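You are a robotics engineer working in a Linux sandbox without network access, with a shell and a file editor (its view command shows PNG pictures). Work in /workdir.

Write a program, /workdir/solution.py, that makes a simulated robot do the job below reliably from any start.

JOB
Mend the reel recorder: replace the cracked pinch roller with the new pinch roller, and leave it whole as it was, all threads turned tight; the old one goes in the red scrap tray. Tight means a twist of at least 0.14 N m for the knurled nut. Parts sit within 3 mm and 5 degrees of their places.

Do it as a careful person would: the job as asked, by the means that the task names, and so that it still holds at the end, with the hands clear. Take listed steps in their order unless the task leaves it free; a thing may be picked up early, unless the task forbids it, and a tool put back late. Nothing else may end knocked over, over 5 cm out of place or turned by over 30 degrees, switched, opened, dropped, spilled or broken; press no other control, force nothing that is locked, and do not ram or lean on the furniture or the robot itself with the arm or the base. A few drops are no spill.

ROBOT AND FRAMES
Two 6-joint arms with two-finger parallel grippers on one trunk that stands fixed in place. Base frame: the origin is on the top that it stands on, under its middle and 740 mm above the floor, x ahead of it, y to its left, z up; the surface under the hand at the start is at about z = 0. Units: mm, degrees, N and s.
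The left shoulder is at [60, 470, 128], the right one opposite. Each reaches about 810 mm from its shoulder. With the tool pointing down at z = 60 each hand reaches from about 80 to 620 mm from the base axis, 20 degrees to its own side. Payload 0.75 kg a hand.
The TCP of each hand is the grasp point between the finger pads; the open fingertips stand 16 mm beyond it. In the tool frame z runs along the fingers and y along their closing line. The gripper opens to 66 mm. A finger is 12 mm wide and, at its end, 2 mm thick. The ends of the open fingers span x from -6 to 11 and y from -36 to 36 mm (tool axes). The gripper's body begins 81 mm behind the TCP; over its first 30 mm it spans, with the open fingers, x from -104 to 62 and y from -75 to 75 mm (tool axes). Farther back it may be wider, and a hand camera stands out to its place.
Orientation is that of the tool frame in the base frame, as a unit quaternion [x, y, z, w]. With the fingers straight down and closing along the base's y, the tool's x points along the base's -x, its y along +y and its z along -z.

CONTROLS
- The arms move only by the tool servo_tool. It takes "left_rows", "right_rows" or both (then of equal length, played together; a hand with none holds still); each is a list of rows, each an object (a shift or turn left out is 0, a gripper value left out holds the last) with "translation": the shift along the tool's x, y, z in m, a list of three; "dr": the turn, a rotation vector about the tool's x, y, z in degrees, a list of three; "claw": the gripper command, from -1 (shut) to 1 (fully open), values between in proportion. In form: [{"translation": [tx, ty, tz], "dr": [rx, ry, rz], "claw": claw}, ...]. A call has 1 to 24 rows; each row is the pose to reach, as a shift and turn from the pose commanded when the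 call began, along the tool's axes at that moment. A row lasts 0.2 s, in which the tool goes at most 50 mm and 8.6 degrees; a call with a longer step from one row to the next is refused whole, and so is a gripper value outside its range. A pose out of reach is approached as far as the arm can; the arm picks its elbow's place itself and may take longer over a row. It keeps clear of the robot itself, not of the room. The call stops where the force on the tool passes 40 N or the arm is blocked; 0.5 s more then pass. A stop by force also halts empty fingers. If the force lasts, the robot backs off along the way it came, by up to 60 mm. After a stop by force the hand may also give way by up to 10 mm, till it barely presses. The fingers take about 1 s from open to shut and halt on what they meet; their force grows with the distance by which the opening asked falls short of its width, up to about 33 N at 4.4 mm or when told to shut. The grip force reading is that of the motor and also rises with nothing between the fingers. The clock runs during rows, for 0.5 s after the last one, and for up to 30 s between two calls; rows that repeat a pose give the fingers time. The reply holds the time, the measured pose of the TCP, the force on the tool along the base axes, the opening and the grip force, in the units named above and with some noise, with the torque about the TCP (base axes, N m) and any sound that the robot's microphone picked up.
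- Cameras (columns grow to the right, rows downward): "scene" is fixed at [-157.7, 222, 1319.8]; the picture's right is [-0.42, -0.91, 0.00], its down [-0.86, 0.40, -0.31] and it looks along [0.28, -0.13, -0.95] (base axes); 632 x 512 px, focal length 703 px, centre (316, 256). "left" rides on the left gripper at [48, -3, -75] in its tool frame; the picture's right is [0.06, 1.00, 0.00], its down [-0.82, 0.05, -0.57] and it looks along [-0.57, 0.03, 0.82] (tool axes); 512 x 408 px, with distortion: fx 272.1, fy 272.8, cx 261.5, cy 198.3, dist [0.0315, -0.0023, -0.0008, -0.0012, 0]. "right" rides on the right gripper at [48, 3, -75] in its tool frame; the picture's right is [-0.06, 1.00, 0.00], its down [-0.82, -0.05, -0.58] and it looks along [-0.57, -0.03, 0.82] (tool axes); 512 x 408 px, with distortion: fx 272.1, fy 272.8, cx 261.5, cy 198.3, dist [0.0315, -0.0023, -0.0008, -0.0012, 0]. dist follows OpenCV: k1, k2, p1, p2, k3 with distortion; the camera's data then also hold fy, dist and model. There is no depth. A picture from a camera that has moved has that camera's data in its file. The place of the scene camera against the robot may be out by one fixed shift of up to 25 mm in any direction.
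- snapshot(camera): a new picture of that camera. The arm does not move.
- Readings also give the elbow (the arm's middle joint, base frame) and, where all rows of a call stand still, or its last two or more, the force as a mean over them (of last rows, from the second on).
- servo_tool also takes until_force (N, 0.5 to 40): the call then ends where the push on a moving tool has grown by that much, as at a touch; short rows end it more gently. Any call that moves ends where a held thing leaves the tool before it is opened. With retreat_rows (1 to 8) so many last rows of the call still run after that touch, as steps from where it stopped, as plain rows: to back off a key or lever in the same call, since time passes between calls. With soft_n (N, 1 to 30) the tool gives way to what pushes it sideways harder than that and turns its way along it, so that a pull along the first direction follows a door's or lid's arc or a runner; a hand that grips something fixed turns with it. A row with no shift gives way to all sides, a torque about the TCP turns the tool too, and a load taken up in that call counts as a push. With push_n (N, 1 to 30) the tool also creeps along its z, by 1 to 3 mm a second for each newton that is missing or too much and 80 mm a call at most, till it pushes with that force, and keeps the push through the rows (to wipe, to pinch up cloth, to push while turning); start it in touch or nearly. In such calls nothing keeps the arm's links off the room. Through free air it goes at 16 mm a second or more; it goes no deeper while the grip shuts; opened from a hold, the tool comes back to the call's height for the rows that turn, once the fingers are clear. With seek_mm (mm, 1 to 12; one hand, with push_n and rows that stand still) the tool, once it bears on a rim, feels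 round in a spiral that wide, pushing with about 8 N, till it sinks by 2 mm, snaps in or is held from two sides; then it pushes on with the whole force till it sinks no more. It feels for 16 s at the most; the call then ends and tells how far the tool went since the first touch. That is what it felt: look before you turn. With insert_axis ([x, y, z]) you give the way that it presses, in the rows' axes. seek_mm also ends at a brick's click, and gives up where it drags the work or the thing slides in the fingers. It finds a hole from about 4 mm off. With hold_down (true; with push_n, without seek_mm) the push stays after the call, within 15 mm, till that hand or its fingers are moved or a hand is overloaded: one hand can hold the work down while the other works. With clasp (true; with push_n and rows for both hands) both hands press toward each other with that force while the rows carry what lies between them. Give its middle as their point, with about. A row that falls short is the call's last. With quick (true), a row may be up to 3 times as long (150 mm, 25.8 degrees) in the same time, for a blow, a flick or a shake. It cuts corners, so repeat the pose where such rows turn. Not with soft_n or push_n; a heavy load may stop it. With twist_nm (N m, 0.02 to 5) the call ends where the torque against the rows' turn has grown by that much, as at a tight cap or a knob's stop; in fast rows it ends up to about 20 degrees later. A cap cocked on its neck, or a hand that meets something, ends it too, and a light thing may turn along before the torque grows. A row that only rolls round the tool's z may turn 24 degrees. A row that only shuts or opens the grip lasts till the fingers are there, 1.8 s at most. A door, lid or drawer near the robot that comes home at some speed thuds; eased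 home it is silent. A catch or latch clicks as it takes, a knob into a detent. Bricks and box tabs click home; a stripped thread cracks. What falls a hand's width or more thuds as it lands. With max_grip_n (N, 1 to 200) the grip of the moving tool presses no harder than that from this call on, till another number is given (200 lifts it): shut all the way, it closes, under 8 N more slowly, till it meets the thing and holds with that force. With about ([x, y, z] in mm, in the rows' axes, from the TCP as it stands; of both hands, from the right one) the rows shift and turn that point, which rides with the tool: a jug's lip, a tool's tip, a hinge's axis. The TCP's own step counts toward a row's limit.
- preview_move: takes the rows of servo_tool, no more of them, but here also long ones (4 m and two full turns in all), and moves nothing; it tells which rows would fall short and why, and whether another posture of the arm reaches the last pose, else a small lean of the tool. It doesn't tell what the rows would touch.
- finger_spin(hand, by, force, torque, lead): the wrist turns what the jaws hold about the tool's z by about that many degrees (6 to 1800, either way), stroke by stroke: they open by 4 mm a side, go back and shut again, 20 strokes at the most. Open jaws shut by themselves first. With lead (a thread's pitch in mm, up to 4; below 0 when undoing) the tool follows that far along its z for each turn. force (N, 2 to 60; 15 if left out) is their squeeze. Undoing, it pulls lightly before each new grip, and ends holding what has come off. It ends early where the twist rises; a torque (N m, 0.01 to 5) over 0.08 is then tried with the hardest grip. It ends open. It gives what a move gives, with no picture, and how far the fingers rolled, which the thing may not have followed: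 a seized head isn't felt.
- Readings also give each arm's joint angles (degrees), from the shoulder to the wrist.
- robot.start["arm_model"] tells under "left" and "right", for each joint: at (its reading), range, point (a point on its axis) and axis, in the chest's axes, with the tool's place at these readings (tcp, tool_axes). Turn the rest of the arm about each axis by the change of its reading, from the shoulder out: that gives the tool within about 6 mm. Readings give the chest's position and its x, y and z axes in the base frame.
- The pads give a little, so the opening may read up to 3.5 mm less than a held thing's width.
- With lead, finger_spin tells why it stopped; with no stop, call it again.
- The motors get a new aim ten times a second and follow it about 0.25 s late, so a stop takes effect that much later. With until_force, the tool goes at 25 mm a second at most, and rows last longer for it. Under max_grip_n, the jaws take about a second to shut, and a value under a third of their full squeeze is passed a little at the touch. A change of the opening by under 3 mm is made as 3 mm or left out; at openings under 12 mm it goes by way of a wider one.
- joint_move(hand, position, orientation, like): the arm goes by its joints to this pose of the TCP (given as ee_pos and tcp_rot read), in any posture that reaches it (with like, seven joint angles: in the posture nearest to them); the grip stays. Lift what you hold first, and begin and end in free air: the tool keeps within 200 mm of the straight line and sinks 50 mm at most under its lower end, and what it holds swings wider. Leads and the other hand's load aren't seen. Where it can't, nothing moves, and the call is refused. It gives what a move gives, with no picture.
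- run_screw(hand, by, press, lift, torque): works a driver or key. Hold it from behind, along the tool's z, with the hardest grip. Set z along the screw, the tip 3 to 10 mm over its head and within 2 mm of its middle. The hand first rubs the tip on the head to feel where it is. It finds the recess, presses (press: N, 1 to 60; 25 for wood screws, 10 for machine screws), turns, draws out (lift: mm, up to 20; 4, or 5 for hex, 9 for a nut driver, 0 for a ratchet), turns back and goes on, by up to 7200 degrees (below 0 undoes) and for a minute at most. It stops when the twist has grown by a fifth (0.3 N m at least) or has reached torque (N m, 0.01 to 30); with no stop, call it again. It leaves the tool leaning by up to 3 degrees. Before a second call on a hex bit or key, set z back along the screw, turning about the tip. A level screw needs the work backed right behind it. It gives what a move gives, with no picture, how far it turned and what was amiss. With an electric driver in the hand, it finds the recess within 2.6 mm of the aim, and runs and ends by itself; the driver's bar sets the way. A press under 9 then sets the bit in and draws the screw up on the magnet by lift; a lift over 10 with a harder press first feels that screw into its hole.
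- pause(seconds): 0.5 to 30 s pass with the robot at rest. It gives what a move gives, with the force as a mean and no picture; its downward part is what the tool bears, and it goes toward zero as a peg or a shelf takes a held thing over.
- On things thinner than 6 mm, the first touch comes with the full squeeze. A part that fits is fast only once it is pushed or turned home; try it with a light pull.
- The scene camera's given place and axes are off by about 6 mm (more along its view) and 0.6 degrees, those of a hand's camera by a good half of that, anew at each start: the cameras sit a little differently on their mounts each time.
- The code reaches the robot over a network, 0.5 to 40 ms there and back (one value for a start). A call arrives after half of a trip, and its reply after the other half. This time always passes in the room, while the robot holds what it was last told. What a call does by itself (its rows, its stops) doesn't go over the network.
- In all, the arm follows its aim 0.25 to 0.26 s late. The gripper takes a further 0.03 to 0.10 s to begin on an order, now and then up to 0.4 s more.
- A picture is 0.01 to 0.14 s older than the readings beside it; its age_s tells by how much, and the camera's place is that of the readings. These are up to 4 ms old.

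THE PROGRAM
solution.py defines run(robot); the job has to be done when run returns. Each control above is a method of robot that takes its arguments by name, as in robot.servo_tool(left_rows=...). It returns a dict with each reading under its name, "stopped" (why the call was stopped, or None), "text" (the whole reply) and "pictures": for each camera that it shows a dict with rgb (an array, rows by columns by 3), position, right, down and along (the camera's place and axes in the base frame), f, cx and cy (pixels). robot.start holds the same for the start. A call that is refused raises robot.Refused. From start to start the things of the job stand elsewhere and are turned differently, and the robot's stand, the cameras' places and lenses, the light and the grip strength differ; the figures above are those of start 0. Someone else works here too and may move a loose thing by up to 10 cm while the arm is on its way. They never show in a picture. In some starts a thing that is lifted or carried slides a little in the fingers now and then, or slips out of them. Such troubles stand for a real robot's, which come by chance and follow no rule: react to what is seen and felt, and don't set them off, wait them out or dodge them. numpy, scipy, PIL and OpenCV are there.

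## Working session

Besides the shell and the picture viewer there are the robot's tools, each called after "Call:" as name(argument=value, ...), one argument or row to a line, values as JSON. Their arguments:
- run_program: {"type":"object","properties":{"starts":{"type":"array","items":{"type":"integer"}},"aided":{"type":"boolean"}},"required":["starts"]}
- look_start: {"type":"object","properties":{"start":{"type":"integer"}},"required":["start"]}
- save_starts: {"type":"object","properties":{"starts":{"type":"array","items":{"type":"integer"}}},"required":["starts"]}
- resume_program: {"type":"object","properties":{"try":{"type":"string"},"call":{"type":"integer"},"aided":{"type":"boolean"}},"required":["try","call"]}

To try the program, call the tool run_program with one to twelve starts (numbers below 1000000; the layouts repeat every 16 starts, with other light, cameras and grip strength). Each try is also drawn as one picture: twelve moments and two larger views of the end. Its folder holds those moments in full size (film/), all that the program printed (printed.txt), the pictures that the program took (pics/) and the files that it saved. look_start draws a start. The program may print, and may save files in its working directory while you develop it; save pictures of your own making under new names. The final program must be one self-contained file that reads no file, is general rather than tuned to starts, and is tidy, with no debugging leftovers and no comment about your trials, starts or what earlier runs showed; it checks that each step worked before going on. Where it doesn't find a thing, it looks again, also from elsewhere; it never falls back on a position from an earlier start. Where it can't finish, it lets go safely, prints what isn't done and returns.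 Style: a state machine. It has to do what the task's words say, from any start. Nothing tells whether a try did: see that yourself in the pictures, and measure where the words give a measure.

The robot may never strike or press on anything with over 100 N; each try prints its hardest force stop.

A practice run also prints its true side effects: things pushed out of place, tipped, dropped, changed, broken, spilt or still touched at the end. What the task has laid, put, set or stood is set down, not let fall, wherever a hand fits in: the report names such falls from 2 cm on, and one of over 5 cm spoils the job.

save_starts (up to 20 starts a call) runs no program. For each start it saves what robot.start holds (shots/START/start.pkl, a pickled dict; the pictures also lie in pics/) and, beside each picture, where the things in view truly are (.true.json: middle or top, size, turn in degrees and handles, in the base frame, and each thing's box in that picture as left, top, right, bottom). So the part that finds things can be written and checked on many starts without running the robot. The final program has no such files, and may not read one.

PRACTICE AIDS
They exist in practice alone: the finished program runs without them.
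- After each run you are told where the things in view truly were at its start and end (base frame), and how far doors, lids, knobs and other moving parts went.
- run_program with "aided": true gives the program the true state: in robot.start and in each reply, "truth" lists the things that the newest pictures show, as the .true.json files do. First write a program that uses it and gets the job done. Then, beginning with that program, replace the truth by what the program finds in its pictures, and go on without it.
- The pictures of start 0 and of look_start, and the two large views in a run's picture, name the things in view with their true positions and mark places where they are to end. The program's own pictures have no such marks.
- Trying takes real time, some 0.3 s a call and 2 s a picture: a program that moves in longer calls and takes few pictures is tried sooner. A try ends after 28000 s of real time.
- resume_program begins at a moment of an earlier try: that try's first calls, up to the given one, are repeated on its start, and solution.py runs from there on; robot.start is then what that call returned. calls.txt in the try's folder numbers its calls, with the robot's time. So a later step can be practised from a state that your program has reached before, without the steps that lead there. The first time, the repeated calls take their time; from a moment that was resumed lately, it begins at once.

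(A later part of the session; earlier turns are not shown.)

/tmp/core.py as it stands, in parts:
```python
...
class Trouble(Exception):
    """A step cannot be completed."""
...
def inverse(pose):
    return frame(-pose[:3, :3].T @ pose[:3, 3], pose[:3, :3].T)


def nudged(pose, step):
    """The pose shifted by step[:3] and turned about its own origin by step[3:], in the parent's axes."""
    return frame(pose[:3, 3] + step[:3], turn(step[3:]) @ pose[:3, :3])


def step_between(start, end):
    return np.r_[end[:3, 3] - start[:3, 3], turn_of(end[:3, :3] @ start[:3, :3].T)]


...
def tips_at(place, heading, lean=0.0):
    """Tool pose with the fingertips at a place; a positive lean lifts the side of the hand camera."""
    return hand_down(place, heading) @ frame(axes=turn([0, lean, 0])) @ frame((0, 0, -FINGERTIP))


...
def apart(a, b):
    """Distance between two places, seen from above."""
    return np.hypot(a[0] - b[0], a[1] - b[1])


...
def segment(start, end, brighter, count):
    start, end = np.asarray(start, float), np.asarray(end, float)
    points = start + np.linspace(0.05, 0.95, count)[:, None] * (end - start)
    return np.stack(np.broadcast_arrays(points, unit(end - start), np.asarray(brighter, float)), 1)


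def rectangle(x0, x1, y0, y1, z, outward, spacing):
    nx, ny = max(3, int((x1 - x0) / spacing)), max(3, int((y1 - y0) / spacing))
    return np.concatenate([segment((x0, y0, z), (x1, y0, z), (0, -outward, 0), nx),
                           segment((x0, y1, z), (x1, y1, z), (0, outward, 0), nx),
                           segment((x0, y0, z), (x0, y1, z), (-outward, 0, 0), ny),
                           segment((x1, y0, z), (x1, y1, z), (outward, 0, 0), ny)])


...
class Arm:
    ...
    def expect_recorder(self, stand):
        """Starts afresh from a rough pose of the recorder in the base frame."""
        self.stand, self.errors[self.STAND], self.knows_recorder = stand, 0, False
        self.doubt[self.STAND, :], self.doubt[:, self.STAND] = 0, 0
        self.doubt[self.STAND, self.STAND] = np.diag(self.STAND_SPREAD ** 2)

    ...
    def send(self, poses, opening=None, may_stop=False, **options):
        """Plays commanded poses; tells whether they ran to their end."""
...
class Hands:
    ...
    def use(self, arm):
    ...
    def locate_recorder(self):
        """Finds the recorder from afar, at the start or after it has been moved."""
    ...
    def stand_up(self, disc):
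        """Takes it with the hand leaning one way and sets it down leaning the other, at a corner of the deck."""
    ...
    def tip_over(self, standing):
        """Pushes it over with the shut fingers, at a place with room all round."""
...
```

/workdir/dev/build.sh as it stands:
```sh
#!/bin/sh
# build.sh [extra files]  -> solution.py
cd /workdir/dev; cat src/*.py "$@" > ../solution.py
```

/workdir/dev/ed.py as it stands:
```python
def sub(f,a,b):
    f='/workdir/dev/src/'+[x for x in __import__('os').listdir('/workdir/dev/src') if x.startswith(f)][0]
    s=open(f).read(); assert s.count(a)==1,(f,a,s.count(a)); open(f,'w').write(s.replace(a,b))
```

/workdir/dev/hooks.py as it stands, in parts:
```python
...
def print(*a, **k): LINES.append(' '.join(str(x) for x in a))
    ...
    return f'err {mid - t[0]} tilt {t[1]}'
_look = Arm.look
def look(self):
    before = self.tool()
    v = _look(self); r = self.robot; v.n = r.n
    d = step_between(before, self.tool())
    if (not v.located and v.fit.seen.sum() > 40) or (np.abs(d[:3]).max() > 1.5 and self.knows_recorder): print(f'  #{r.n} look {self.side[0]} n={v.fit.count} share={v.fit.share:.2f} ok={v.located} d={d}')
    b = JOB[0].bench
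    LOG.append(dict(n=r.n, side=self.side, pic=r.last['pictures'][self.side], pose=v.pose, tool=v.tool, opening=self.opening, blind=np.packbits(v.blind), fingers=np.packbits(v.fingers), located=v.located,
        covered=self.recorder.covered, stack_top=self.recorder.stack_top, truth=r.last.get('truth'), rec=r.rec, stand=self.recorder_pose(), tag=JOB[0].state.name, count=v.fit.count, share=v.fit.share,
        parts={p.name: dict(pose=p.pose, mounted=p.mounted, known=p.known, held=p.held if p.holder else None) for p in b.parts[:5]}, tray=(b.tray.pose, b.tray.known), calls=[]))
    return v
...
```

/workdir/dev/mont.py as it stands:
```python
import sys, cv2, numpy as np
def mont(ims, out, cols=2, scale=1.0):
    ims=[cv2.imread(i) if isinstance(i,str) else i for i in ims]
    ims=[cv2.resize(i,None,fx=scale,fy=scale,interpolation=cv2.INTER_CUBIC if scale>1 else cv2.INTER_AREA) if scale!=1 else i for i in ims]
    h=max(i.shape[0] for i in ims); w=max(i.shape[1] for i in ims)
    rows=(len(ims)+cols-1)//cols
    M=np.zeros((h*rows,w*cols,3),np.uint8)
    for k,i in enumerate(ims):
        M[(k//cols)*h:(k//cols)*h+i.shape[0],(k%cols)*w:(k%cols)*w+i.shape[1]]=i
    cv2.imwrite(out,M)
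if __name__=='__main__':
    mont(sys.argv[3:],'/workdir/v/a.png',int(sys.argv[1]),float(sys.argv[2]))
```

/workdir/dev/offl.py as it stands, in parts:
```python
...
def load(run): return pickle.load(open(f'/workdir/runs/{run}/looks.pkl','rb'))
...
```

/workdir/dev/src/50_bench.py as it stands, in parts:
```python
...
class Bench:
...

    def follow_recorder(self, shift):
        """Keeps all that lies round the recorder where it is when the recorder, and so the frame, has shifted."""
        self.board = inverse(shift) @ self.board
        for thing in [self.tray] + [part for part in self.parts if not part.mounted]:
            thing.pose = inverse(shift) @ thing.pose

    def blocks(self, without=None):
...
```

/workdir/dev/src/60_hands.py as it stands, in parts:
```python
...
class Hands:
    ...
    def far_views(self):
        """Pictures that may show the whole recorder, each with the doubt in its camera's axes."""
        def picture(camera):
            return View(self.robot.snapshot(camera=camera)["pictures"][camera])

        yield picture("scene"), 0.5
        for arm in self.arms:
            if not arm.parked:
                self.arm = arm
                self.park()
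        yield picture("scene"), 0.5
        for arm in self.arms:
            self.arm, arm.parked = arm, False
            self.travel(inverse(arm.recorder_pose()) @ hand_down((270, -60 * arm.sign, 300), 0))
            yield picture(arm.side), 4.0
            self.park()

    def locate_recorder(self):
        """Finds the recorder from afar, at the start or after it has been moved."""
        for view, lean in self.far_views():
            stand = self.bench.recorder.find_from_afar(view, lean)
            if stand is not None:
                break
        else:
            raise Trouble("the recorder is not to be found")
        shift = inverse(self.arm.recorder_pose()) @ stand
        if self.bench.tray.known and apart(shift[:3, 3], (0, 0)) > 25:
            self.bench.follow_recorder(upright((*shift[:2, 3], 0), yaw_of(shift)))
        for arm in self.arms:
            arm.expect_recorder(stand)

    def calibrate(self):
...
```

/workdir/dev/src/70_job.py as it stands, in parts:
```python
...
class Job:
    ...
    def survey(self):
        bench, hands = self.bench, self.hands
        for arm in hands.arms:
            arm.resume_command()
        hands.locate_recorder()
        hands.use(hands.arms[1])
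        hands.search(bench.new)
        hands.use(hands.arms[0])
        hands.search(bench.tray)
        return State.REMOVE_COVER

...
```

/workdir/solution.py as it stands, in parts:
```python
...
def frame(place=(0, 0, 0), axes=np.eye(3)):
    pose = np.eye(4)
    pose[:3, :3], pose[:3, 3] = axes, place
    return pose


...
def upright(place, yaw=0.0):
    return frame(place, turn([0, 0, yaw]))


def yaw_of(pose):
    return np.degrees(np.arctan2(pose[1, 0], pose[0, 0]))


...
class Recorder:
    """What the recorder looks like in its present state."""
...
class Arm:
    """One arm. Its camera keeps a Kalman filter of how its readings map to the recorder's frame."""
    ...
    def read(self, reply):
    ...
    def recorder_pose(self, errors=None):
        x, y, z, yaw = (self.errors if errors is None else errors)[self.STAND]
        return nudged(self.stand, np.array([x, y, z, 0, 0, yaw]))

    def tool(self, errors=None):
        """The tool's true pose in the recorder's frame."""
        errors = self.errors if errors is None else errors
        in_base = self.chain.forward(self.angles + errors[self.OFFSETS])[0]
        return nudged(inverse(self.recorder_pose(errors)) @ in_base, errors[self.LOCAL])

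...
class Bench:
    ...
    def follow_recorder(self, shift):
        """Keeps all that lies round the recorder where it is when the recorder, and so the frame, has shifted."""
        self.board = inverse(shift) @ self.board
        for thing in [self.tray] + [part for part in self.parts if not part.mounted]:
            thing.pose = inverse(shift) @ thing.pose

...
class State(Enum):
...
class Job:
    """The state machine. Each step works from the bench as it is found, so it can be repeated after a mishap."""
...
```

```bash
cd /workdir/dev; cp -r src src_035; cat > e1.py <<'EOF'
from ed import sub
sub('35', '''    SURE_COUNT = 45
    postures = ()''', '''    postures = ()''')
sub('35', 'fit.count >= self.SURE_COUNT and', 'fit.count >= 42 and')
sub('35', '''    SURE_COUNT = 62

''', '')
sub('35', '''        self.edges = np.concatenate([rectangle(-50.1, 50.1, -4.1, 4.1, 47.45, 1, 2.5)]
                                    + [segment((-56, 22.1 * k, 45.4), (56, 22.1 * k, 45.4), (0, k, 0), 38) for k in (-1, 1)]
                                    + [segment((57.8 * k, -20, 45.9), (57.8 * k, 20, 45.9), (k, 0, 0), 14) for k in (-1, 1)])
''', '''        sides = [segment((-56, 22.1 * k, 45.4), (56, 22.1 * k, 45.4), (0, k, 0), 38) for k in (-1, 1)]
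        ends = [segment((57.8 * k, -20, 45.9), (57.8 * k, 20, 45.9), (k, 0, 0), 14) for k in (-1, 1)]
        self.edges = np.concatenate([rectangle(-50.1, 50.1, -4.1, 4.1, 47.45, 1, 2.5)] + sides + ends)
''')
sub('35', '''            found.append(((score.max() - 0.2 * abs(change)) / stencil.sum(), *grid.reshape(-1, 3)[score.argmax(), :2], yaw))
        self.score, x, y, yaw = max(found)
        self.known = self.score > 0.35
''', '''            x, y, _ = grid.reshape(-1, 3)[score.argmax()]
            found.append(((score.max() - 0.2 * abs(change)) / stencil.sum(), x, y, yaw))
        share, x, y, yaw = max(found)
        self.known = share > 0.35
''')
sub('40', '''        view.fit = fit = max(fits''', '''        fit = max(fits''')
sub('40', '''            for joints in ([0], [3], [4], [5], [3, 4], [0, 4], [0, 2, 4], [0, 1, 4], [0, 3, 4, 5], [0, 2, 3, 4, 5], range(6)):
''', '''            for joints in self.TRIMS:
''')
sub('40', '''  # N m a degree
''', '''  # N m a degree
    # Sets of joints for fine corrections; those that stick and jump the least come first.
    TRIMS = ([0], [3], [4], [5], [3, 4], [0, 4], [0, 2, 4], [0, 1, 4], [0, 3, 4, 5], [0, 2, 3, 4, 5], range(6))
''')
sub('40', '''        """Plays commanded poses; tells whether they ran to their end."""
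        steps, last = [], self.command
        for pose in poses:
            step = step_between(last, pose)
            parts = int(max(np.linalg.norm(step[:3]) / 48, np.hypot(*step[3:5]) / 5, abs(step[5]) / 6.5)) + 1
            steps += [pose] if options.get("rolling") else [nudged(last, step * (k + 1) / parts) for k in range(parts)]
            last = pose
        options.pop("rolling", None)
        for first''', '''        """Plays commanded poses, split into steps that the arm accepts; tells whether they ran to their end."""
        steps, last = [], self.command
        for pose in poses:
            step = step_between(last, pose)
            parts = int(max(np.linalg.norm(step[:3]) / 48, np.hypot(*step[3:5]) / 5, abs(step[5]) / 6.5)) + 1
            steps += [nudged(last, step * (k + 1) / parts) for k in range(parts)]
            last = pose
        return self.play(steps, opening, may_stop, **options)

    def play(self, steps, opening=None, may_stop=False, **options):
        """Plays commanded poses, a row each; tells whether they ran to their end."""
        for first''')
sub('40', 'return self.send(poses, rolling=True, **options)', 'return self.play(poses, **options)')
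sub('60', '''            self.tip_over(fallen) if fallen is disc.on_rim else self.stand_up(fallen)
''', '''            if fallen is disc.on_rim:
                self.tip_over(fallen)
            else:
                self.stand_up(fallen)
''')
sub('60', '''        self.arm = self.arms[0]

''', '''        self.arm = self.arms[0]
        self.vain_searches = 0

''')
sub('60', '''        for spot in sorted(spots, key=lambda spot: apart(spot, last))[:20]:
            viewpoint = tips_at((spot[0], spot[1] - 30, 150), 90)
''', '''        aside, swing = ((0, 0), (40, 35), (-40, -35))[self.vain_searches % 3]
        for spot in sorted(spots, key=lambda spot: apart(spot, last))[:20]:
            viewpoint = tips_at((spot[0] + aside, spot[1] - 30, 150), 90 + swing)
''')
sub('60', '''                return
        raise Trouble(f"the {thing.name} is not to be found")''', '''                return
        self.vain_searches += 1
        raise Trouble(f"the {thing.name} is not to be found")''')
EOF
python3 e1.py; awk 'length>120{print FILENAME": "FNR": "length}' src/*.py; cat ../runs/035*/log.txt | tail -60 | cut -c1-200
```

```text
#181 t=0 remove_washer
  #184 find dust wa NO [229.1  23.7  46.4] n=22 s=0.22 fits=4 err [ 87.3 -52.2  34.4] tilt 0 cpu 0.3
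  #186 find dust wa NO [229.1  23.7  46.4] n=27 s=0.90 fits=3 err [ 87.3 -52.2  34.4] tilt 0 cpu 0.2
  #188 find dust wa ok [142.   74.1  12.1] n=93 s=0.93 fits=3 err [ 0.1 -1.7  0.1] tilt 0 cpu 0.2
Trouble in the step 'lift off the dust washer': the fingers cannot get at the dust washer.
#189 t=262.6 remove_washer
Trouble in the step 'lift off the dust washer': the fingers cannot get at the dust washer.
#190 t=263.8 remove_washer
Trouble in the step 'lift off the dust washer': the fingers cannot get at the dust washer.
#191 t=265.1 remove_washer
Trouble in the step 'lift off the dust washer': the fingers cannot get at the dust washer.
Not done: lift off the dust washer; put the cracked roller in the scrap tray; fit the new roller; put the dust washer back; put the knurled nut back; turn the knurled nut tight; snap the head cover ho
END calls 194 t=270.8 looks 3 settle tries mean 0.0 cpu 6
```

```bash
cd /workdir/dev; python3 - <<'EOF'
s=open('hooks.py').read()
s=s.replace('''_look = Arm.look
def look(self):
    before = self.tool()
    v = _look(self); r = self.robot; v.n = r.n
''','''_look = Arm.look
CAMFITS = []
_fc = Recorder.fit_camera
def fit_camera(self, *a, **k):
    f = _fc(self, *a, **k); CAMFITS.append(f); return f
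Recorder.fit_camera = fit_camera
def look(self):
    before = self.tool(); CAMFITS.clear()
    v = _look(self); r = self.robot; v.n = r.n; v.fit = max(CAMFITS, key=lambda f: f.count)
''')
open('hooks.py','w').write(s)
EOF
cat > x4.py <<'EOF'
# belief corruption: behaves as if things had been moved
DETAIL = False
DONE_ = set()
def _rng(job): return np.random.default_rng(int(job.robot.start['pictures']['scene']['rgb'].sum()))
def _once(name, f):
    g = getattr(Job, name)
    def step(self):
        if name not in DONE_:
            DONE_.add(name); f(self)
        return g(self)
    setattr(Job, name, step)
def _rec(job):
    rng = _rng(job); a = rng.uniform(0, 6.28); r = rng.uniform(30, 90)
    shift = upright((r * np.cos(a), 0.4 * r * np.sin(a), 0), rng.uniform(-8, 8))
    print('CORRUPT recorder', shift[:2, 3], yaw_of(shift))
    for arm in job.hands.arms:
        arm.stand = arm.recorder_pose() @ shift; arm.errors[arm.STAND] = 0
    job.bench.follow_recorder(shift)
def _tray(job):
    rng = _rng(job); t = job.bench.tray
    t.pose = upright(t.pose[:3, 3] + (rng.uniform(-30, 70), rng.choice([-1, 1]) * 65, 0), yaw_of(t.pose) + 20); print('CORRUPT tray', t.pose[:2, 3])
def _new(job):
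    rng = _rng(job); t = job.bench.new
    t.pose = frame(t.pose[:3, 3] + (rng.uniform(-70, 0), rng.choice([-30, 70]), 0)); print('CORRUPT new', t.pose[:2, 3])
_once('remove_cover', _rec); _once('scrap_roller', _tray); _once('fit_roller', _new)
Job.start_nut = lambda self: State.DONE
EOF
./build.sh hooks.py x4.py; python3 -c "import ast;ast.parse(open('../solution.py').read())"
```

```text
(no output)
```

Call:
run_program(
  starts=[2,5,7,9],
  aided=true,
)

```text
start 2: the program ran to its end; ended at 407 s after 326 calls; force stops 0; side effects: none; picture: runs/036_start2/film.png
truly, at the start (base frame, mm): reel recorder middle [210.0, -28.0, 58.0], turned -91.0 degrees; new pinch roller middle [157.0, 163.0, 19.0], turned -91.0 degrees; head cover middle [167.0, -27.0, 90.0], turned -91.0 degrees; red scrap tray top [164.0, -247.0, 16.0], turned -91.0 degrees; recorder leaflet middle [495.0, 108.0, 133.0], turned -91.0 degrees; red scrap tray middle [164.0, -247.0, 22.0], turned -91.0 degrees; recorder project board middle [228.0, -28.0, 6.0], turned -91.0 degrees
truly, at the end (base frame, mm): reel recorder middle [210.0, -28.0, 58.0], turned -91.0 degrees; new pinch roller middle [163.0, -51.0, 81.0], turned -91.0 degrees; dust washer middle [164.0, -50.0, 91.0], turned -91.0 degrees; knurled nut middle [245.0, -228.0, 18.0], turned 154.0 degrees; head cover middle [307.0, -250.0, 36.0], turned -91.0 degrees; cracked pinch roller middle [165.0, -246.0, 23.0], turned -78.0 degrees; red scrap tray top [164.0, -247.0, 16.0], turned -91.0 degrees; red scrap tray middle [164.0, -247.0, 22.0], turned -91.0 degrees; orange t-shirt middle [420.0, 544.0, 39.0], its own corners (two of the hem, then the upper outer ends) [[416.0, 463.0,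 6.0], [397.0, 539.0, 5.0], [518.0, 560.0, 5.0], [347.0, 483.0, 7.0]], the middle of its top edge [473.0, 636.0, 6.0], 17% lying open; wash tub middle [430.0, 535.0, 43.0], turned -90.0 degrees; recorder leaflet middle [495.0, 108.0, 133.0], turned -91.0 degrees; recorder project board middle [228.0, -28.0, 6.0], turned -91.0 degrees
Trouble in the step 'take off the head cover': the recorder is not where it was.

start 5: the program ran to its end; ended at 437 s after 351 calls; force stops 0; side effects: none; picture: runs/036_start5/film.png
truly, at the start (base frame, mm): reel recorder middle [231.0, -46.0, 58.0], turned -82.0 degrees; new pinch roller middle [147.0, 134.0, 19.0], turned -82.0 degrees; head cover middle [189.0, -52.0, 90.0], turned -82.0 degrees; red scrap tray top [221.0, -269.0, 16.0], turned -82.0 degrees; recorder project board middle [249.0, -43.0, 6.0], turned -82.0 degrees; red scrap tray middle [221.0, -269.0, 22.0], turned -82.0 degrees; recorder leaflet middle [585.0, 61.0, 133.0], turned -85.0 degrees
truly, at the end (base frame, mm): reel recorder middle [231.0, -46.0, 58.0], turned -82.0 degrees; new pinch roller middle [189.0, -76.0, 81.0], turned -82.0 degrees; dust washer middle [189.0, -76.0, 91.0], turned -84.0 degrees; knurled nut middle [288.0, -238.0, 18.0], turned 165.0 degrees; head cover middle [361.0, -238.0, 36.0], turned -82.0 degrees; cracked pinch roller middle [222.0, -271.0, 23.0], turned -81.0 degrees; red scrap tray top [221.0, -270.0, 16.0], turned -82.0 degrees; red scrap tray middle [221.0, -270.0, 22.0], turned -82.0 degrees; orange t-shirt middle [470.0, 444.0, 39.0], its own corners (two of the hem, then the upper outer ends) [[465.0, 363.0, 6.0], [447.0, 439.0, 5.0], [568.0, 460.0, 5.0], [397.0, 383.0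, 7.0]], the middle of its top edge [523.0, 536.0, 6.0], 17% lying open; wash tub middle [480.0, 435.0, 43.0], turned -90.0 degrees; recorder project board middle [249.0, -43.0, 6.0], turned -82.0 degrees
Trouble in the step 'take off the head cover': the recorder is not where it was.

start 7: the program ran to its end; ended at 415 s after 329 calls; force stops 0; side effects: none; picture: runs/036_start7/film.png
truly, at the start (base frame, mm): reel recorder middle [229.0, 40.0, 58.0], turned -80.0 degrees; new pinch roller middle [139.0, 217.0, 19.0], turned -80.0 degrees; head cover middle [186.0, 33.0, 90.0], turned -80.0 degrees; red scrap tray top [226.0, -184.0, 16.0], turned -80.0 degrees; red scrap tray middle [226.0, -184.0, 22.0], turned -80.0 degrees; recorder project board middle [246.0, 43.0, 6.0], turned -80.0 degrees; recorder leaflet middle [553.0, 179.0, 133.0], turned -93.0 degrees
truly, at the end (base frame, mm): reel recorder middle [229.0, 40.0, 58.0], turned -80.0 degrees; new pinch roller middle [187.0, 8.0, 81.0], turned -80.0 degrees; dust washer middle [188.0, 8.0, 91.0], turned -79.0 degrees; knurled nut middle [294.0, -152.0, 18.0], turned 167.0 degrees; head cover middle [356.0, -163.0, 36.0], turned -80.0 degrees; cracked pinch roller middle [229.0, -186.0, 23.0], turned -79.0 degrees; red scrap tray top [226.0, -184.0, 16.0], turned -80.0 degrees; red scrap tray middle [226.0, -184.0, 22.0], turned -80.0 degrees; orange t-shirt middle [470.0, 544.0, 39.0], its own corners (two of the hem, then the upper outer ends) [[465.0, 463.0, 6.0], [447.0, 539.0, 5.0], [568.0, 560.0, 5.0], [397.0, 483.0, 7.0]], the middle of its top edge [523.0, 636.0, 6.0], 17% lying open; wash tub middle [480.0, 535.0, 43.0], turned -90.0 degrees; recorder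 leaflet middle [553.0, 179.0, 133.0], turned -93.0 degrees; recorder project board middle [246.0, 43.0, 6.0], turned -80.0 degrees
Trouble in the step 'take off the head cover': the recorder is not where it was.

start 9: the program ran to its end; ended at 304 s after 227 calls; force stops 0; side effects: none; picture: runs/036_start9/film.png
truly, at the start (base frame, mm): reel recorder middle [195.0, 11.0, 58.0], turned -94.0 degrees; new pinch roller middle [151.0, 204.0, 19.0], turned -94.0 degrees; head cover middle [152.0, 14.0, 90.0], turned -94.0 degrees; red scrap tray top [138.0, -206.0, 16.0], turned -94.0 degrees; recorder project board middle [213.0, 10.0, 6.0], turned -94.0 degrees; red scrap tray middle [138.0, -206.0, 22.0], turned -94.0 degrees; recorder leaflet middle [563.0, 18.0, 133.0], turned -91.0 degrees; orange t-shirt middle [470.0, 494.0, 39.0], its own corners (two of the hem, then the upper outer ends) [[465.0, 413.0, 6.0], [447.0, 489.0, 5.0], [568.0, 510.0, 5.0], [397.0, 433.0, 7.0]], the middle of its top edge [523.0, 586.0, 6.0], 17% lying open; wash tub middle [480.0, 485.0, 43.0], turned -90.0 degrees
truly, at the end (base frame, mm): reel recorder middle [195.0, 11.0, 58.0], turned -94.0 degrees; new pinch roller middle [151.0, 204.0, 19.0], turned -94.0 degrees; dust washer middle [125.0, -265.0, 22.0], turned -3.0 degrees; knurled nut middle [158.0, -98.0, 72.0], turned 153.0 degrees; head cover middle [280.0, -205.0, 36.0], turned -94.0 degrees; cracked pinch roller middle [148.0, -10.0, 81.0], turned -94.0 degrees; red scrap tray top [138.0, -212.0, 16.0], turned -93.0 degrees; red scrap tray middle [138.0, -212.0, 22.0], turned -93.0 degrees; orange t-shirt middle [470.0, 494.0, 39.0], its own corners (two of the hem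, then the upper outer ends) [[465.0, 413.0, 6.0], [447.0, 489.0, 5.0], [568.0, 510.0, 5.0], [397.0, 433.0, 7.0]], the middle of its top edge [523.0, 586.0, 6.0], 17% lying open; wash tub middle [480.0, 485.0, 43.0], turned -90.0 degrees
Trouble in the step 'take off the head cover': the recorder is not where it was.
'lift off the dust washer': the right arm was stopped (stopped in row 4 (right hand): the held thing left the tool; the commanded pose is now the measured one).
Trouble in the step 'lift off the dust washer': there is no free place for the dust washer.
Trouble in the step 'lift off the dust washer': there is no free place for the dust washer.
Trouble in the step 'lift off the dust washer': there is no free place for the dust washer.
Trouble in the step 'lift off the dust washer': there is no free place for the dust washer.
```

```bash
cd /workdir; cut -c1-220 runs/036_start9/log.txt; for s in 2 5 7; do echo == $s; grep -v "^#" runs/036_start$s/log.txt | cut -c1-200; done
```

```text
#0 t=0 survey
CORRUPT recorder [  8.9 -14.1] -6.1726085381841385
#26 t=47.4 remove_cover
  #29 look r n=30 share=0.11 ok=False d=[ 0.   0.   0.  -0.   0.  -0.1]
Trouble in the step 'take off the head cover': the recorder is not where it was.
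#39 t=65.8 remove_cover
  #47 grip head co open 44.0 force 33.6 held [ 0.2  0.  28. ]
  #49 TEXT ['heard: pop']
#61 t=89.3 remove_nut
#186 t=254.6 remove_washer
  #197 find dust wa ok [ 23.9 -45.9  86.7] n=46 s=0.70 fits=1 err [-0.3 -0.5 -0.3] tilt 0 cpu 0.0
  #198 grip dust wa open 20.5 force 14.8 held [-0.5 -0.  18.9]
  #206 TEXT ['stopped in row 4 (right hand): the held thing left the tool; the commanded pose is now the measured one']
Trouble in the step 'lift off the dust washer': the right arm was stopped (stopped in row 4 (right hand): the held thing left the tool; the commanded pose is now the measured one).
#210 t=282.4 remove_washer
  #213 find dust wa NO [279.  -49.9  17.5] n=41 s=0.41 fits=6 err [-1.2  0.7 -0.5] tilt 90 cpu 0.2
  #215 find dust wa NO [279.  -49.9  17.5] n=32 s=0.32 fits=6 err [-1.2  0.7 -0.5] tilt 90 cpu 0.2
Trouble in the step 'lift off the dust washer': there is no free place for the dust washer.
#216 t=290.8 remove_washer
  #218 find dust wa NO [281.  -51.5  11.9] n=38 s=0.38 fits=6 err [ 0.8 -0.9 -6.1] tilt 90 cpu 0.2
Trouble in the step 'lift off the dust washer': there is no free place for the dust washer.
#219 t=293.6 remove_washer
  #221 find dust wa NO [281.1 -51.5  11.9] n=42 s=0.43 fits=6 err [ 0.9 -1.  -6.1] tilt 90 cpu 0.2
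Trouble in the step 'lift off the dust washer': there is no free place for the dust washer.
#222 t=296.0 remove_washer
  #224 find dust wa NO [281.1 -51.7  11.9] n=38 s=0.39 fits=5 err [ 0.9 -1.1 -6.1] tilt 90 cpu 0.2
Trouble in the step 'lift off the dust washer': there is no free place for the dust washer.
Not done: lift off the dust washer; put the cracked roller in the scrap tray; fit the new roller; put the dust washer back; put the knurled nut back; turn the knurled nut tight; snap the head cover home; check that the c
END calls 227 t=303.8 looks 48 settle tries mean 0.9 cpu 13
== 2
CORRUPT recorder [ -5.7 -28. ] -6.2174168353001695
  #29 look r n=28 share=0.10 ok=False d=[ 0.1  0.1 -0.   0.  -0.  -0. ]
Trouble in the step 'take off the head cover': the recorder is not where it was.
  #49 grip head co open 44.0 force 32.7 held [-0.5  0.  28.8]
  #51 TEXT ['heard: pop']
  #188 grip dust wa open 20.2 force 19.2 held [-0.2 -0.  18.7]
CORRUPT tray [258.7  32.8]
  #211 grip cracked open 23.0 force 18.8 held [ 0.4 -0.  17.8]
  #219 find red scr NO [258.7  32.8   0. ] score=0.00 err [38.9 75.   0. ] tilt 0 cpu 0.1
CORRUPT new [-215.    16.4]
  #245 find new pin NO [-215.    16.4   11.9] n=13 s=0.14 fits=5 err [-25.   72.7  -0.6] tilt 0 cpu 0.2
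  #248 find new pin NO [-215.    16.4   11.9] n=56 s=0.93 fits=4 err [-25.   72.7  -0.6] tilt 0 cpu 0.2
  #250 find new pin NO [-215.    16.4   11.9] n=34 s=0.85 fits=6 err [-25.   72.7  -0.6] tilt 0 cpu 0.2
  #261 grip new pin open 23.4 force 13.3 held [-0.4 -0.  18.9]
  #278 settle l (0.4, 1.2, 0.6000000000000001) tries 8 ok=True miss [-0.3  0.  -0.7  0.   0.  -0.5] stretch 0.95
  #284 lower new pin ok=True calls 6 off [0.2 0.4 0.3]
  #304 grip dust wa open 20.2 force 19.3 held [-0.7 -0.  18.6]
  #318 lower dust wa ok=True calls 5 off [-0.1  0.2 -0.1]
  #319 hand dust wa ok d=[ 0.1 -0.  -0.2  0.   2.  -0. ] n=32 s=0.78 fits=6 err [ 0.9 -0.2  0.1] tilt 1 open 20.2
The recorder is mended.
END calls 326 t=407.4 looks 78 settle tries mean 0.6 cpu 15
== 5
CORRUPT recorder [-43.4 -11.1] -2.898915222894926
  #29 look r n=18 share=0.06 ok=False d=[-0. -0. -0.  0. -0. -0.]
Trouble in the step 'take off the head cover': the recorder is not where it was.
  #49 grip head co open 44.0 force 32.3 held [ 0.2  0.  28.4]
  #51 TEXT ['heard: pop']
  #137 find knurled ok [ 23.9 -45.9  99.9] n=66 s=0.67 fits=1 err [ 0.1 -0.1  0.4] tilt 0 cpu 0.0
  #170 find knurled ok [ 23.9 -45.9 101.4] n=66 s=0.67 fits=1 err [ 0.1 -0.1 -0.1] tilt 0 cpu 0.0
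  #197 grip dust wa open 20.2 force 18.5 held [-0.6  0.  19.3]
CORRUPT tray [230.5  28.9]
  #223 grip cracked open 23.0 force 18.3 held [-0.2 -0.  18.9]
  #230 find red scr NO [230.5  28.9   0. ] score=0.00 err [10.1 70.   0. ] tilt 0 cpu 0.1
CORRUPT new [-236.7   13.6]
  #256 find new pin NO [-236.7   13.6   11.9] n=7 s=0.08 fits=2 err [-46.8  71.7  -0.6] tilt 0 cpu 0.2
  #259 find new pin NO [-236.7   13.6   11.9] n=66 s=0.94 fits=7 err [-46.8  71.7  -0.6] tilt 0 cpu 0.2
  #261 find new pin NO [-236.7   13.6   11.9] n=44 s=0.88 fits=7 err [-46.8  71.7  -0.6] tilt 0 cpu 0.2
  #271 grip new pin open 23.2 force 17.9 held [ 0.1 -0.  17.6]
  #296 grip new pin open 23.7 force 3.2 held [ 1.   0.  18.1]
  #313 lower new pin ok=True calls 7 off [-0.1  0.1 -0.3]
  #327 grip dust wa open 20.0 force 18.8 held [-0.4 -0.  19.2]
  #343 lower dust wa ok=True calls 4 off [-0.2 -0.4 -0.3]
The recorder is mended.
END calls 351 t=437.5 looks 84 settle tries mean 0.7 cpu 15
== 7
CORRUPT recorder [ 14.7 -11.5] 7.672288623297829
  #29 look r n=17 share=0.06 ok=False d=[-0. -0.  0. -0. -0.  0.]
Trouble in the step 'take off the head cover': the recorder is not where it was.
  #49 grip head co open 43.9 force 33.1 held [-0.7  0.  27.9]
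  #51 TEXT ['heard: pop']
  #56 look r n=52 share=1.00 ok=True d=[-3.2  5.   1.6 -0.   0.3 -0. ]
  #66 look r n=221 share=0.97 ok=True d=[ 0.3  0.3 -1.5  0.1 -0.1  0.1]
  #177 hand knurled ok d=[ 0.4 -0.  -0.4 -0.   2.5  0. ] n=51 s=0.71 fits=1 err [-0.3  0.2  0.2] tilt 2 open 22.1
  #200 grip dust wa open 20.9 force 2.1 held [-0.1 -0.  20.9]
CORRUPT tray [ 253.8 -123.9]
  #225 grip cracked open 23.0 force 19.2 held [ 0.5  0.  18.4]
CORRUPT new [-220.7  -47.8]
  #266 grip new pin open 23.0 force 19.2 held [ 0.1  0.  18.6]
  #285 lower new pin ok=True calls 6 off [-0.4 -0.1  0.1]
  #305 grip dust wa open 20.2 force 19.4 held [ 1.   0.  19.2]
  #311 hand dust wa ok d=[ 0.2 -0.  -0.1  0.   1.9  0. ] n=70 s=0.89 fits=1 err [-0.1  0.4  0.3] tilt 1 open 20.2
  #321 lower dust wa ok=True calls 6 off [-0.1 -0.1 -0.4]
  #322 hand dust wa ok d=[ 0.3 -0.  -0.4  0.   1.8 -0. ] n=38 s=0.81 fits=5 err [-0.2  0.2  0.2] tilt 1 open 20.2
The recorder is mended.
END calls 329 t=415.2 looks 74 settle tries mean 0.8 cpu 11
```

View /workdir/runs/036_start9/film.png

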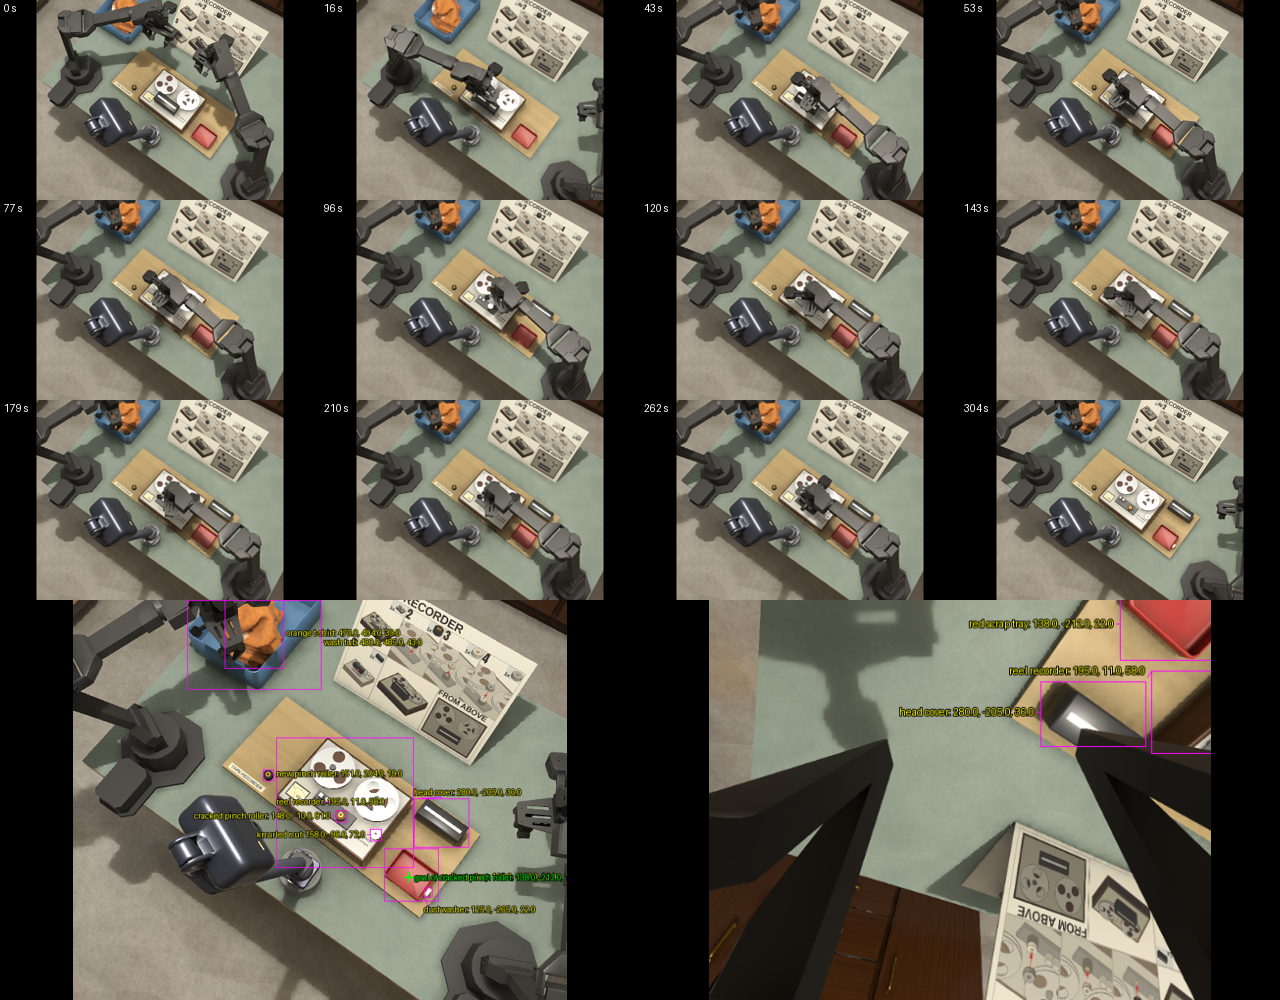

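```bash
cd /workdir/dev; python3 - <<'EOF'
import pickle, numpy as np
np.set_printoptions(suppress=True, precision=1)
L=pickle.load(open('../runs/036_start9/looks.pkl','rb'))
for l in L:
    if l['n'] in (26,25,24) or l['n']>198: print(l['n'], l['tool'][:3,3], 'tray', l['tray'][0][:2,3], np.degrees(np.arctan2(l['tray'][0][1,0],l['tray'][0][0,0])).round(1), l['opening'], l['parts']['head cover']['pose'][:3,3])
EOF
sed -n '198,210p' ../runs/036_start9/calls.txt | cut -c1-160; cat lk.py | head -30
```

```text
24 [ 40.9 -43.2 181.3] tray [215. -20.] 0.0 66.0 [  0. -43.  66.]
26 [215.9 -48.4 164.7] tray [215. -20.] 0.0 66.0 [  0. -43.  66.]
202 [ 23.  -46.7 138.7] tray [214.8  -3.8] 6.2 20.0 [209.9  99.2  11.7]
205 [278.9 -51.   52.4] tray [214.8  -3.8] 6.2 20.0 [209.9  99.2  11.7]
213 [279.5 -79.1 167.5] tray [214.8  -3.8] 6.2 66.0 [209.9  99.2  11.7]
215 [330.  -91.  165.5] tray [214.8  -3.8] 6.2 66.0 [209.9  99.2  11.7]
218 [280.2 -81.6 168.1] tray [214.8  -3.8] 6.2 66.0 [209.9  99.2  11.7]
221 [280.8 -80.3 167.4] tray [214.8  -3.8] 6.2 66.0 [209.9  99.2  11.7]
224 [280.9 -80.8 167. ] tray [214.8  -3.8] 6.2 66.0 [209.9  99.2  11.7]
198 265.5 s servo_tool
199 266.4 s servo_tool
200 267.8 s servo_tool
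201 269.3 s servo_tool
202 269.4 s snapshot
203 272.9 s servo_tool
204 274.0 s servo_tool
205 274.1 s snapshot
206 276.1 s servo_tool
207 276.9 s joint_move
208 277.8 s servo_tool
209 279.0 s servo_tool
210 282.4 s servo_tool
"""lk.py RUN COLS SCALE n1 n2 ... : montage of logged looks"""
import sys, pickle, cv2, numpy as np
from mont import mont
log = {l['n']: l for l in pickle.load(open('/workdir/runs/%s/looks.pkl' % sys.argv[1], 'rb'))}
ims = []
for n in sys.argv[4:]:
    l = log[int(n)]; im = np.ascontiguousarray(l['pic']['rgb'][..., ::-1])
    cv2.putText(im, '%s %s' % (n, l['tag']), (4, 14), 0, .5, (0, 255, 255), 1); ims.append(im)
mont(ims, '/workdir/v/a.png', int(sys.argv[2]), float(sys.argv[3]))
```

```bash
cd /workdir/dev; cat > e2.py <<'EOF'
from ed import sub
sub('60', '''        shift = inverse(self.arm.recorder_pose()) @ stand
        if self.bench.tray.known and apart(shift[:3, 3], (0, 0)) > 25:
            self.bench.follow_recorder(upright((*shift[:2, 3], 0), yaw_of(shift)))
        for arm in self.arms:
            arm.expect_recorder(stand)
''', '''        for arm in self.arms:
            arm.expect_recorder(stand)

    def follow_recorder(self):
        """Finds the recorder again after it has been moved; all that lies round it is taken to have stayed."""
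        arm, before = self.arm, self.arm.recorder_pose()
        try:
            self.locate_recorder()
            self.use(arm)
        finally:
            shift = inverse(arm.recorder_pose()) @ before
            self.bench.shift_surroundings(upright((*shift[:2, 3], 0), yaw_of(shift)))
''')
sub('60', '"""Finds the recorder from afar, at the start or after it has been moved."""', '"""Finds the recorder from afar."""')
sub('50', '''    def follow_recorder(self, shift):
        """Keeps all that lies round the recorder where it is when the recorder, and so the frame, has shifted."""
        self.board = inverse(shift) @ self.board
        for thing in [self.tray] + [part for part in self.parts if not part.mounted]:
            thing.pose = inverse(shift) @ thing.pose
''', '''    def shift_surroundings(self, shift):
        self.board = shift @ self.board
        for thing in [self.tray] + [part for part in self.parts if not part.mounted]:
            thing.pose = shift @ thing.pose
''')
sub('70', '''            hands.locate_recorder()
            hands.use(arm)
''', '''            hands.follow_recorder()
''')
EOF
python3 e2.py; sed -i 's/job.bench.follow_recorder(shift)/job.bench.shift_surroundings(inverse(shift))/' x4.py
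python3 - <<'EOF'
import pickle, glob, numpy as np
# did anything ever move by itself?
for d in sorted(glob.glob('/workdir/runs/0[23]*_start*/looks.pkl')):
    try: L=pickle.load(open(d,'rb'))
    except Exception as e: continue
    first={}; out={}
    for l in L:
        for t in (l.get('truth') or []):
            n=t['name']
            if n in ('new pinch roller','red scrap tray','reel recorder','recorder leaflet','wash tub') and 'centre' in t:
                if n=='new pinch roller' and (l['parts'][n]['held'] is not None or l['tag'] not in ('SURVEY','REMOVE_COVER','REMOVE_NUT','REMOVE_WASHER','SCRAP_ROLLER','FIT_ROLLER') or abs(t['centre'][2]-19)>2): continue
                first.setdefault(n,np.array(t['centre']))
                m=np.linalg.norm(np.array(t['centre'])-first[n])
                if m>5: out.setdefault(n,(l['n'],l['tag'],round(m)))
    if out: print(d.split('/')[3],out)
EOF
```

```text
025_start12 {'new pinch roller': (229, 'FIT_ROLLER', 56)}
025_start16 {'red scrap tray': (217, 'SCRAP_ROLLER', 8)}
030_start33 {'new pinch roller': (233, 'FIT_ROLLER', 30)}
032_start1 {'new pinch roller': (289, 'FIT_ROLLER', 19)}
036_start9 {'red scrap tray': (213, 'REMOVE_WASHER', 6)}
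```

```bash
cd /workdir/runs; for r in 025_start12:229 030_start33:233 025_start16:217; do d=${r%:*}; n=${r#*:}; echo == $d; awk -v n=$n '{k=$1; sub(/#/,"",k); if (k+0>=n-16 && k+0<=n+14) print}' $d/log.txt | cut -c1-190; done
```

```text
== 025_start12
  #218 find cracked ok [220.9 -42.   16.1] n=98 s=1.00 fits=1 err [-0.8 -1.1 -0.4] tilt 0 cpu 0.0
#218 t=288.9 fit_roller
  #227 find new pin ok [-190.1  -55.8   11.5] n=91 s=0.93 fits=1 err [-0.4  2.  -1. ] tilt 0 cpu 0.0
  #229 find new pin ok [-163.1   -6.4   11.6] n=79 s=0.99 fits=7 err [-0.1  2.4 -0.9] tilt 0 cpu 0.3
  #234 find new pin ok [-162.5   -7.5   11.5] n=91 s=0.93 fits=1 err [ 0.4  1.3 -1. ] tilt 0 cpu 0.0
  #236 find new pin ok [-162.5   -7.6   11.5] n=91 s=0.93 fits=1 err [ 0.4  1.2 -1. ] tilt 0 cpu 0.0
  #238 find new pin ok [-162.8   -7.3   11.5] n=86 s=0.88 fits=1 err [ 0.2  1.6 -1. ] tilt 0 cpu 0.0
  #239 grip new pin open 23.1 force 20.1 held [ 0.  0. 18.]
  #241 hand new pin ok d=[ 0.   0.   0.1 -0.   0.   0. ] n=77 s=0.99 fits=1 err [ 0.2  1.3 -0.7] tilt 0 open 23.1
== 030_start33
  #218 hand cracked ok d=[ 0.1  0.  -0.4  0.  -0.6  0. ] n=71 s=0.89 fits=1 err [ 0.4  0.4 -0.3] tilt 1 open 23.2
  #224 find cracked ok [220.8 -39.9  15.9] n=94 s=0.96 fits=1 err [ 0.8  0.1 -0.6] tilt 0 cpu 0.0
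#224 t=300.4 fit_roller
  #233 find new pin ok [-202.9  -41.4   11.6] n=93 s=0.93 fits=7 err [ 7.1 -8.4 -0.9] tilt 0 cpu 0.4
  #236 find new pin ok [-225.9  -15.5   11.7] n=78 s=0.95 fits=5 err [ 1.1 -1.5 -0.8] tilt 0 cpu 0.4
  #239 find new pin ok [-226.   -15.1   11.2] n=84 s=0.86 fits=1 err [ 1.  -1.1 -1.3] tilt 0 cpu 0.0
  #241 find new pin ok [-225.8  -15.2   10.7] n=88 s=0.89 fits=1 err [ 1.2 -1.2 -1.8] tilt 0 cpu 0.0
  #244 find new pin ok [-225.6  -15.2   10.4] n=86 s=0.87 fits=1 err [ 1.4 -1.2 -2.1] tilt 0 cpu 0.0
  #245 grip new pin open 23.0 force 19.2 held [ 0.1 -0.  18.2]
  #247 hand new pin ok d=[ 0.1 -0.   0.   0.   0.1  0. ] n=76 s=0.97 fits=1 err [ 1.1 -1.8 -1.4] tilt 0 open 23.0
== 025_start16
  #201 grip cracked open 23.2 force 18.9 held [ 0.  0. 16.]
  #203 press -5 moved [-0.8  0.1  1.3] F [1.1, -0.1, -8.0]
  #204 press -5 moved [ 0.1 -0.2  0.8] F [-0.3, -6.6, -11.0]
  #205 press -9 moved [-0.1  0.3  2.2] F [0.1, -4.4, -11.5]
  #207 hand cracked ok d=[-0.4 -0.   0.7 -0.   0.4  0. ] n=75 s=0.95 fits=1 err [ 0.4  1.1 -0.8] tilt 0 open 23.2
  #209 find red scr ok [221. -42.   0.] score=0.65 err [0.9 0.8 0. ] tilt 0 cpu 0.1
  #211 hand cracked ok d=[ 0.3 -0.  -0.8  0.  -0.4 -0. ] n=73 s=0.92 fits=1 err [-0.1  0.1 -0.4] tilt 1 open 23.2
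  #217 find cracked ok [213.6 -41.6  15.8] n=98 s=0.99 fits=4 err [-1.3 -0.1 -0.7] tilt 0 cpu 0.2
#217 t=285.3 fit_roller
  #226 find new pin ok [-189.4  -57.5   12. ] n=96 s=0.98 fits=1 err [-0.5 -0.7 -0.5] tilt 0 cpu 0.0
  #228 find new pin ok [-189.1  -58.    11.9] n=86 s=0.88 fits=1 err [-0.2 -1.1 -0.6] tilt 0 cpu 0.0
  #230 find new pin ok [-189.2  -58.1   11.8] n=90 s=0.92 fits=1 err [-0.3 -1.3 -0.7] tilt 0 cpu 0.0
  #231 grip new pin open 23.2 force 18.7 held [-0.1 -0.  17.4]
```

```bash
cd /workdir/dev; cat > e3.py <<'EOF'
from ed import sub
sub('50', '''        spots = [(x, y) for x in range(-280, 281, 10) for y in range(-80, 121, 10) if apart((x, y), wish) < 160]
        for margin in (12, 6, 3):
            for spot in sorted(spots, key=lambda spot: apart(spot, wish)):
''', '''        spots = sorted(product(range(-280, 281, 10), range(-80, 121, 10)), key=lambda spot: apart(spot, wish))
        near = [spot for spot in spots if apart(spot, wish) < 160]
        for choice, margin in ((near, 12), (near, 6), (near, 3), (spots, 3)):
            for spot in choice:
''')
EOF
python3 e3.py; ./build.sh hooks.py x4.py
```

```text
(no output)
```

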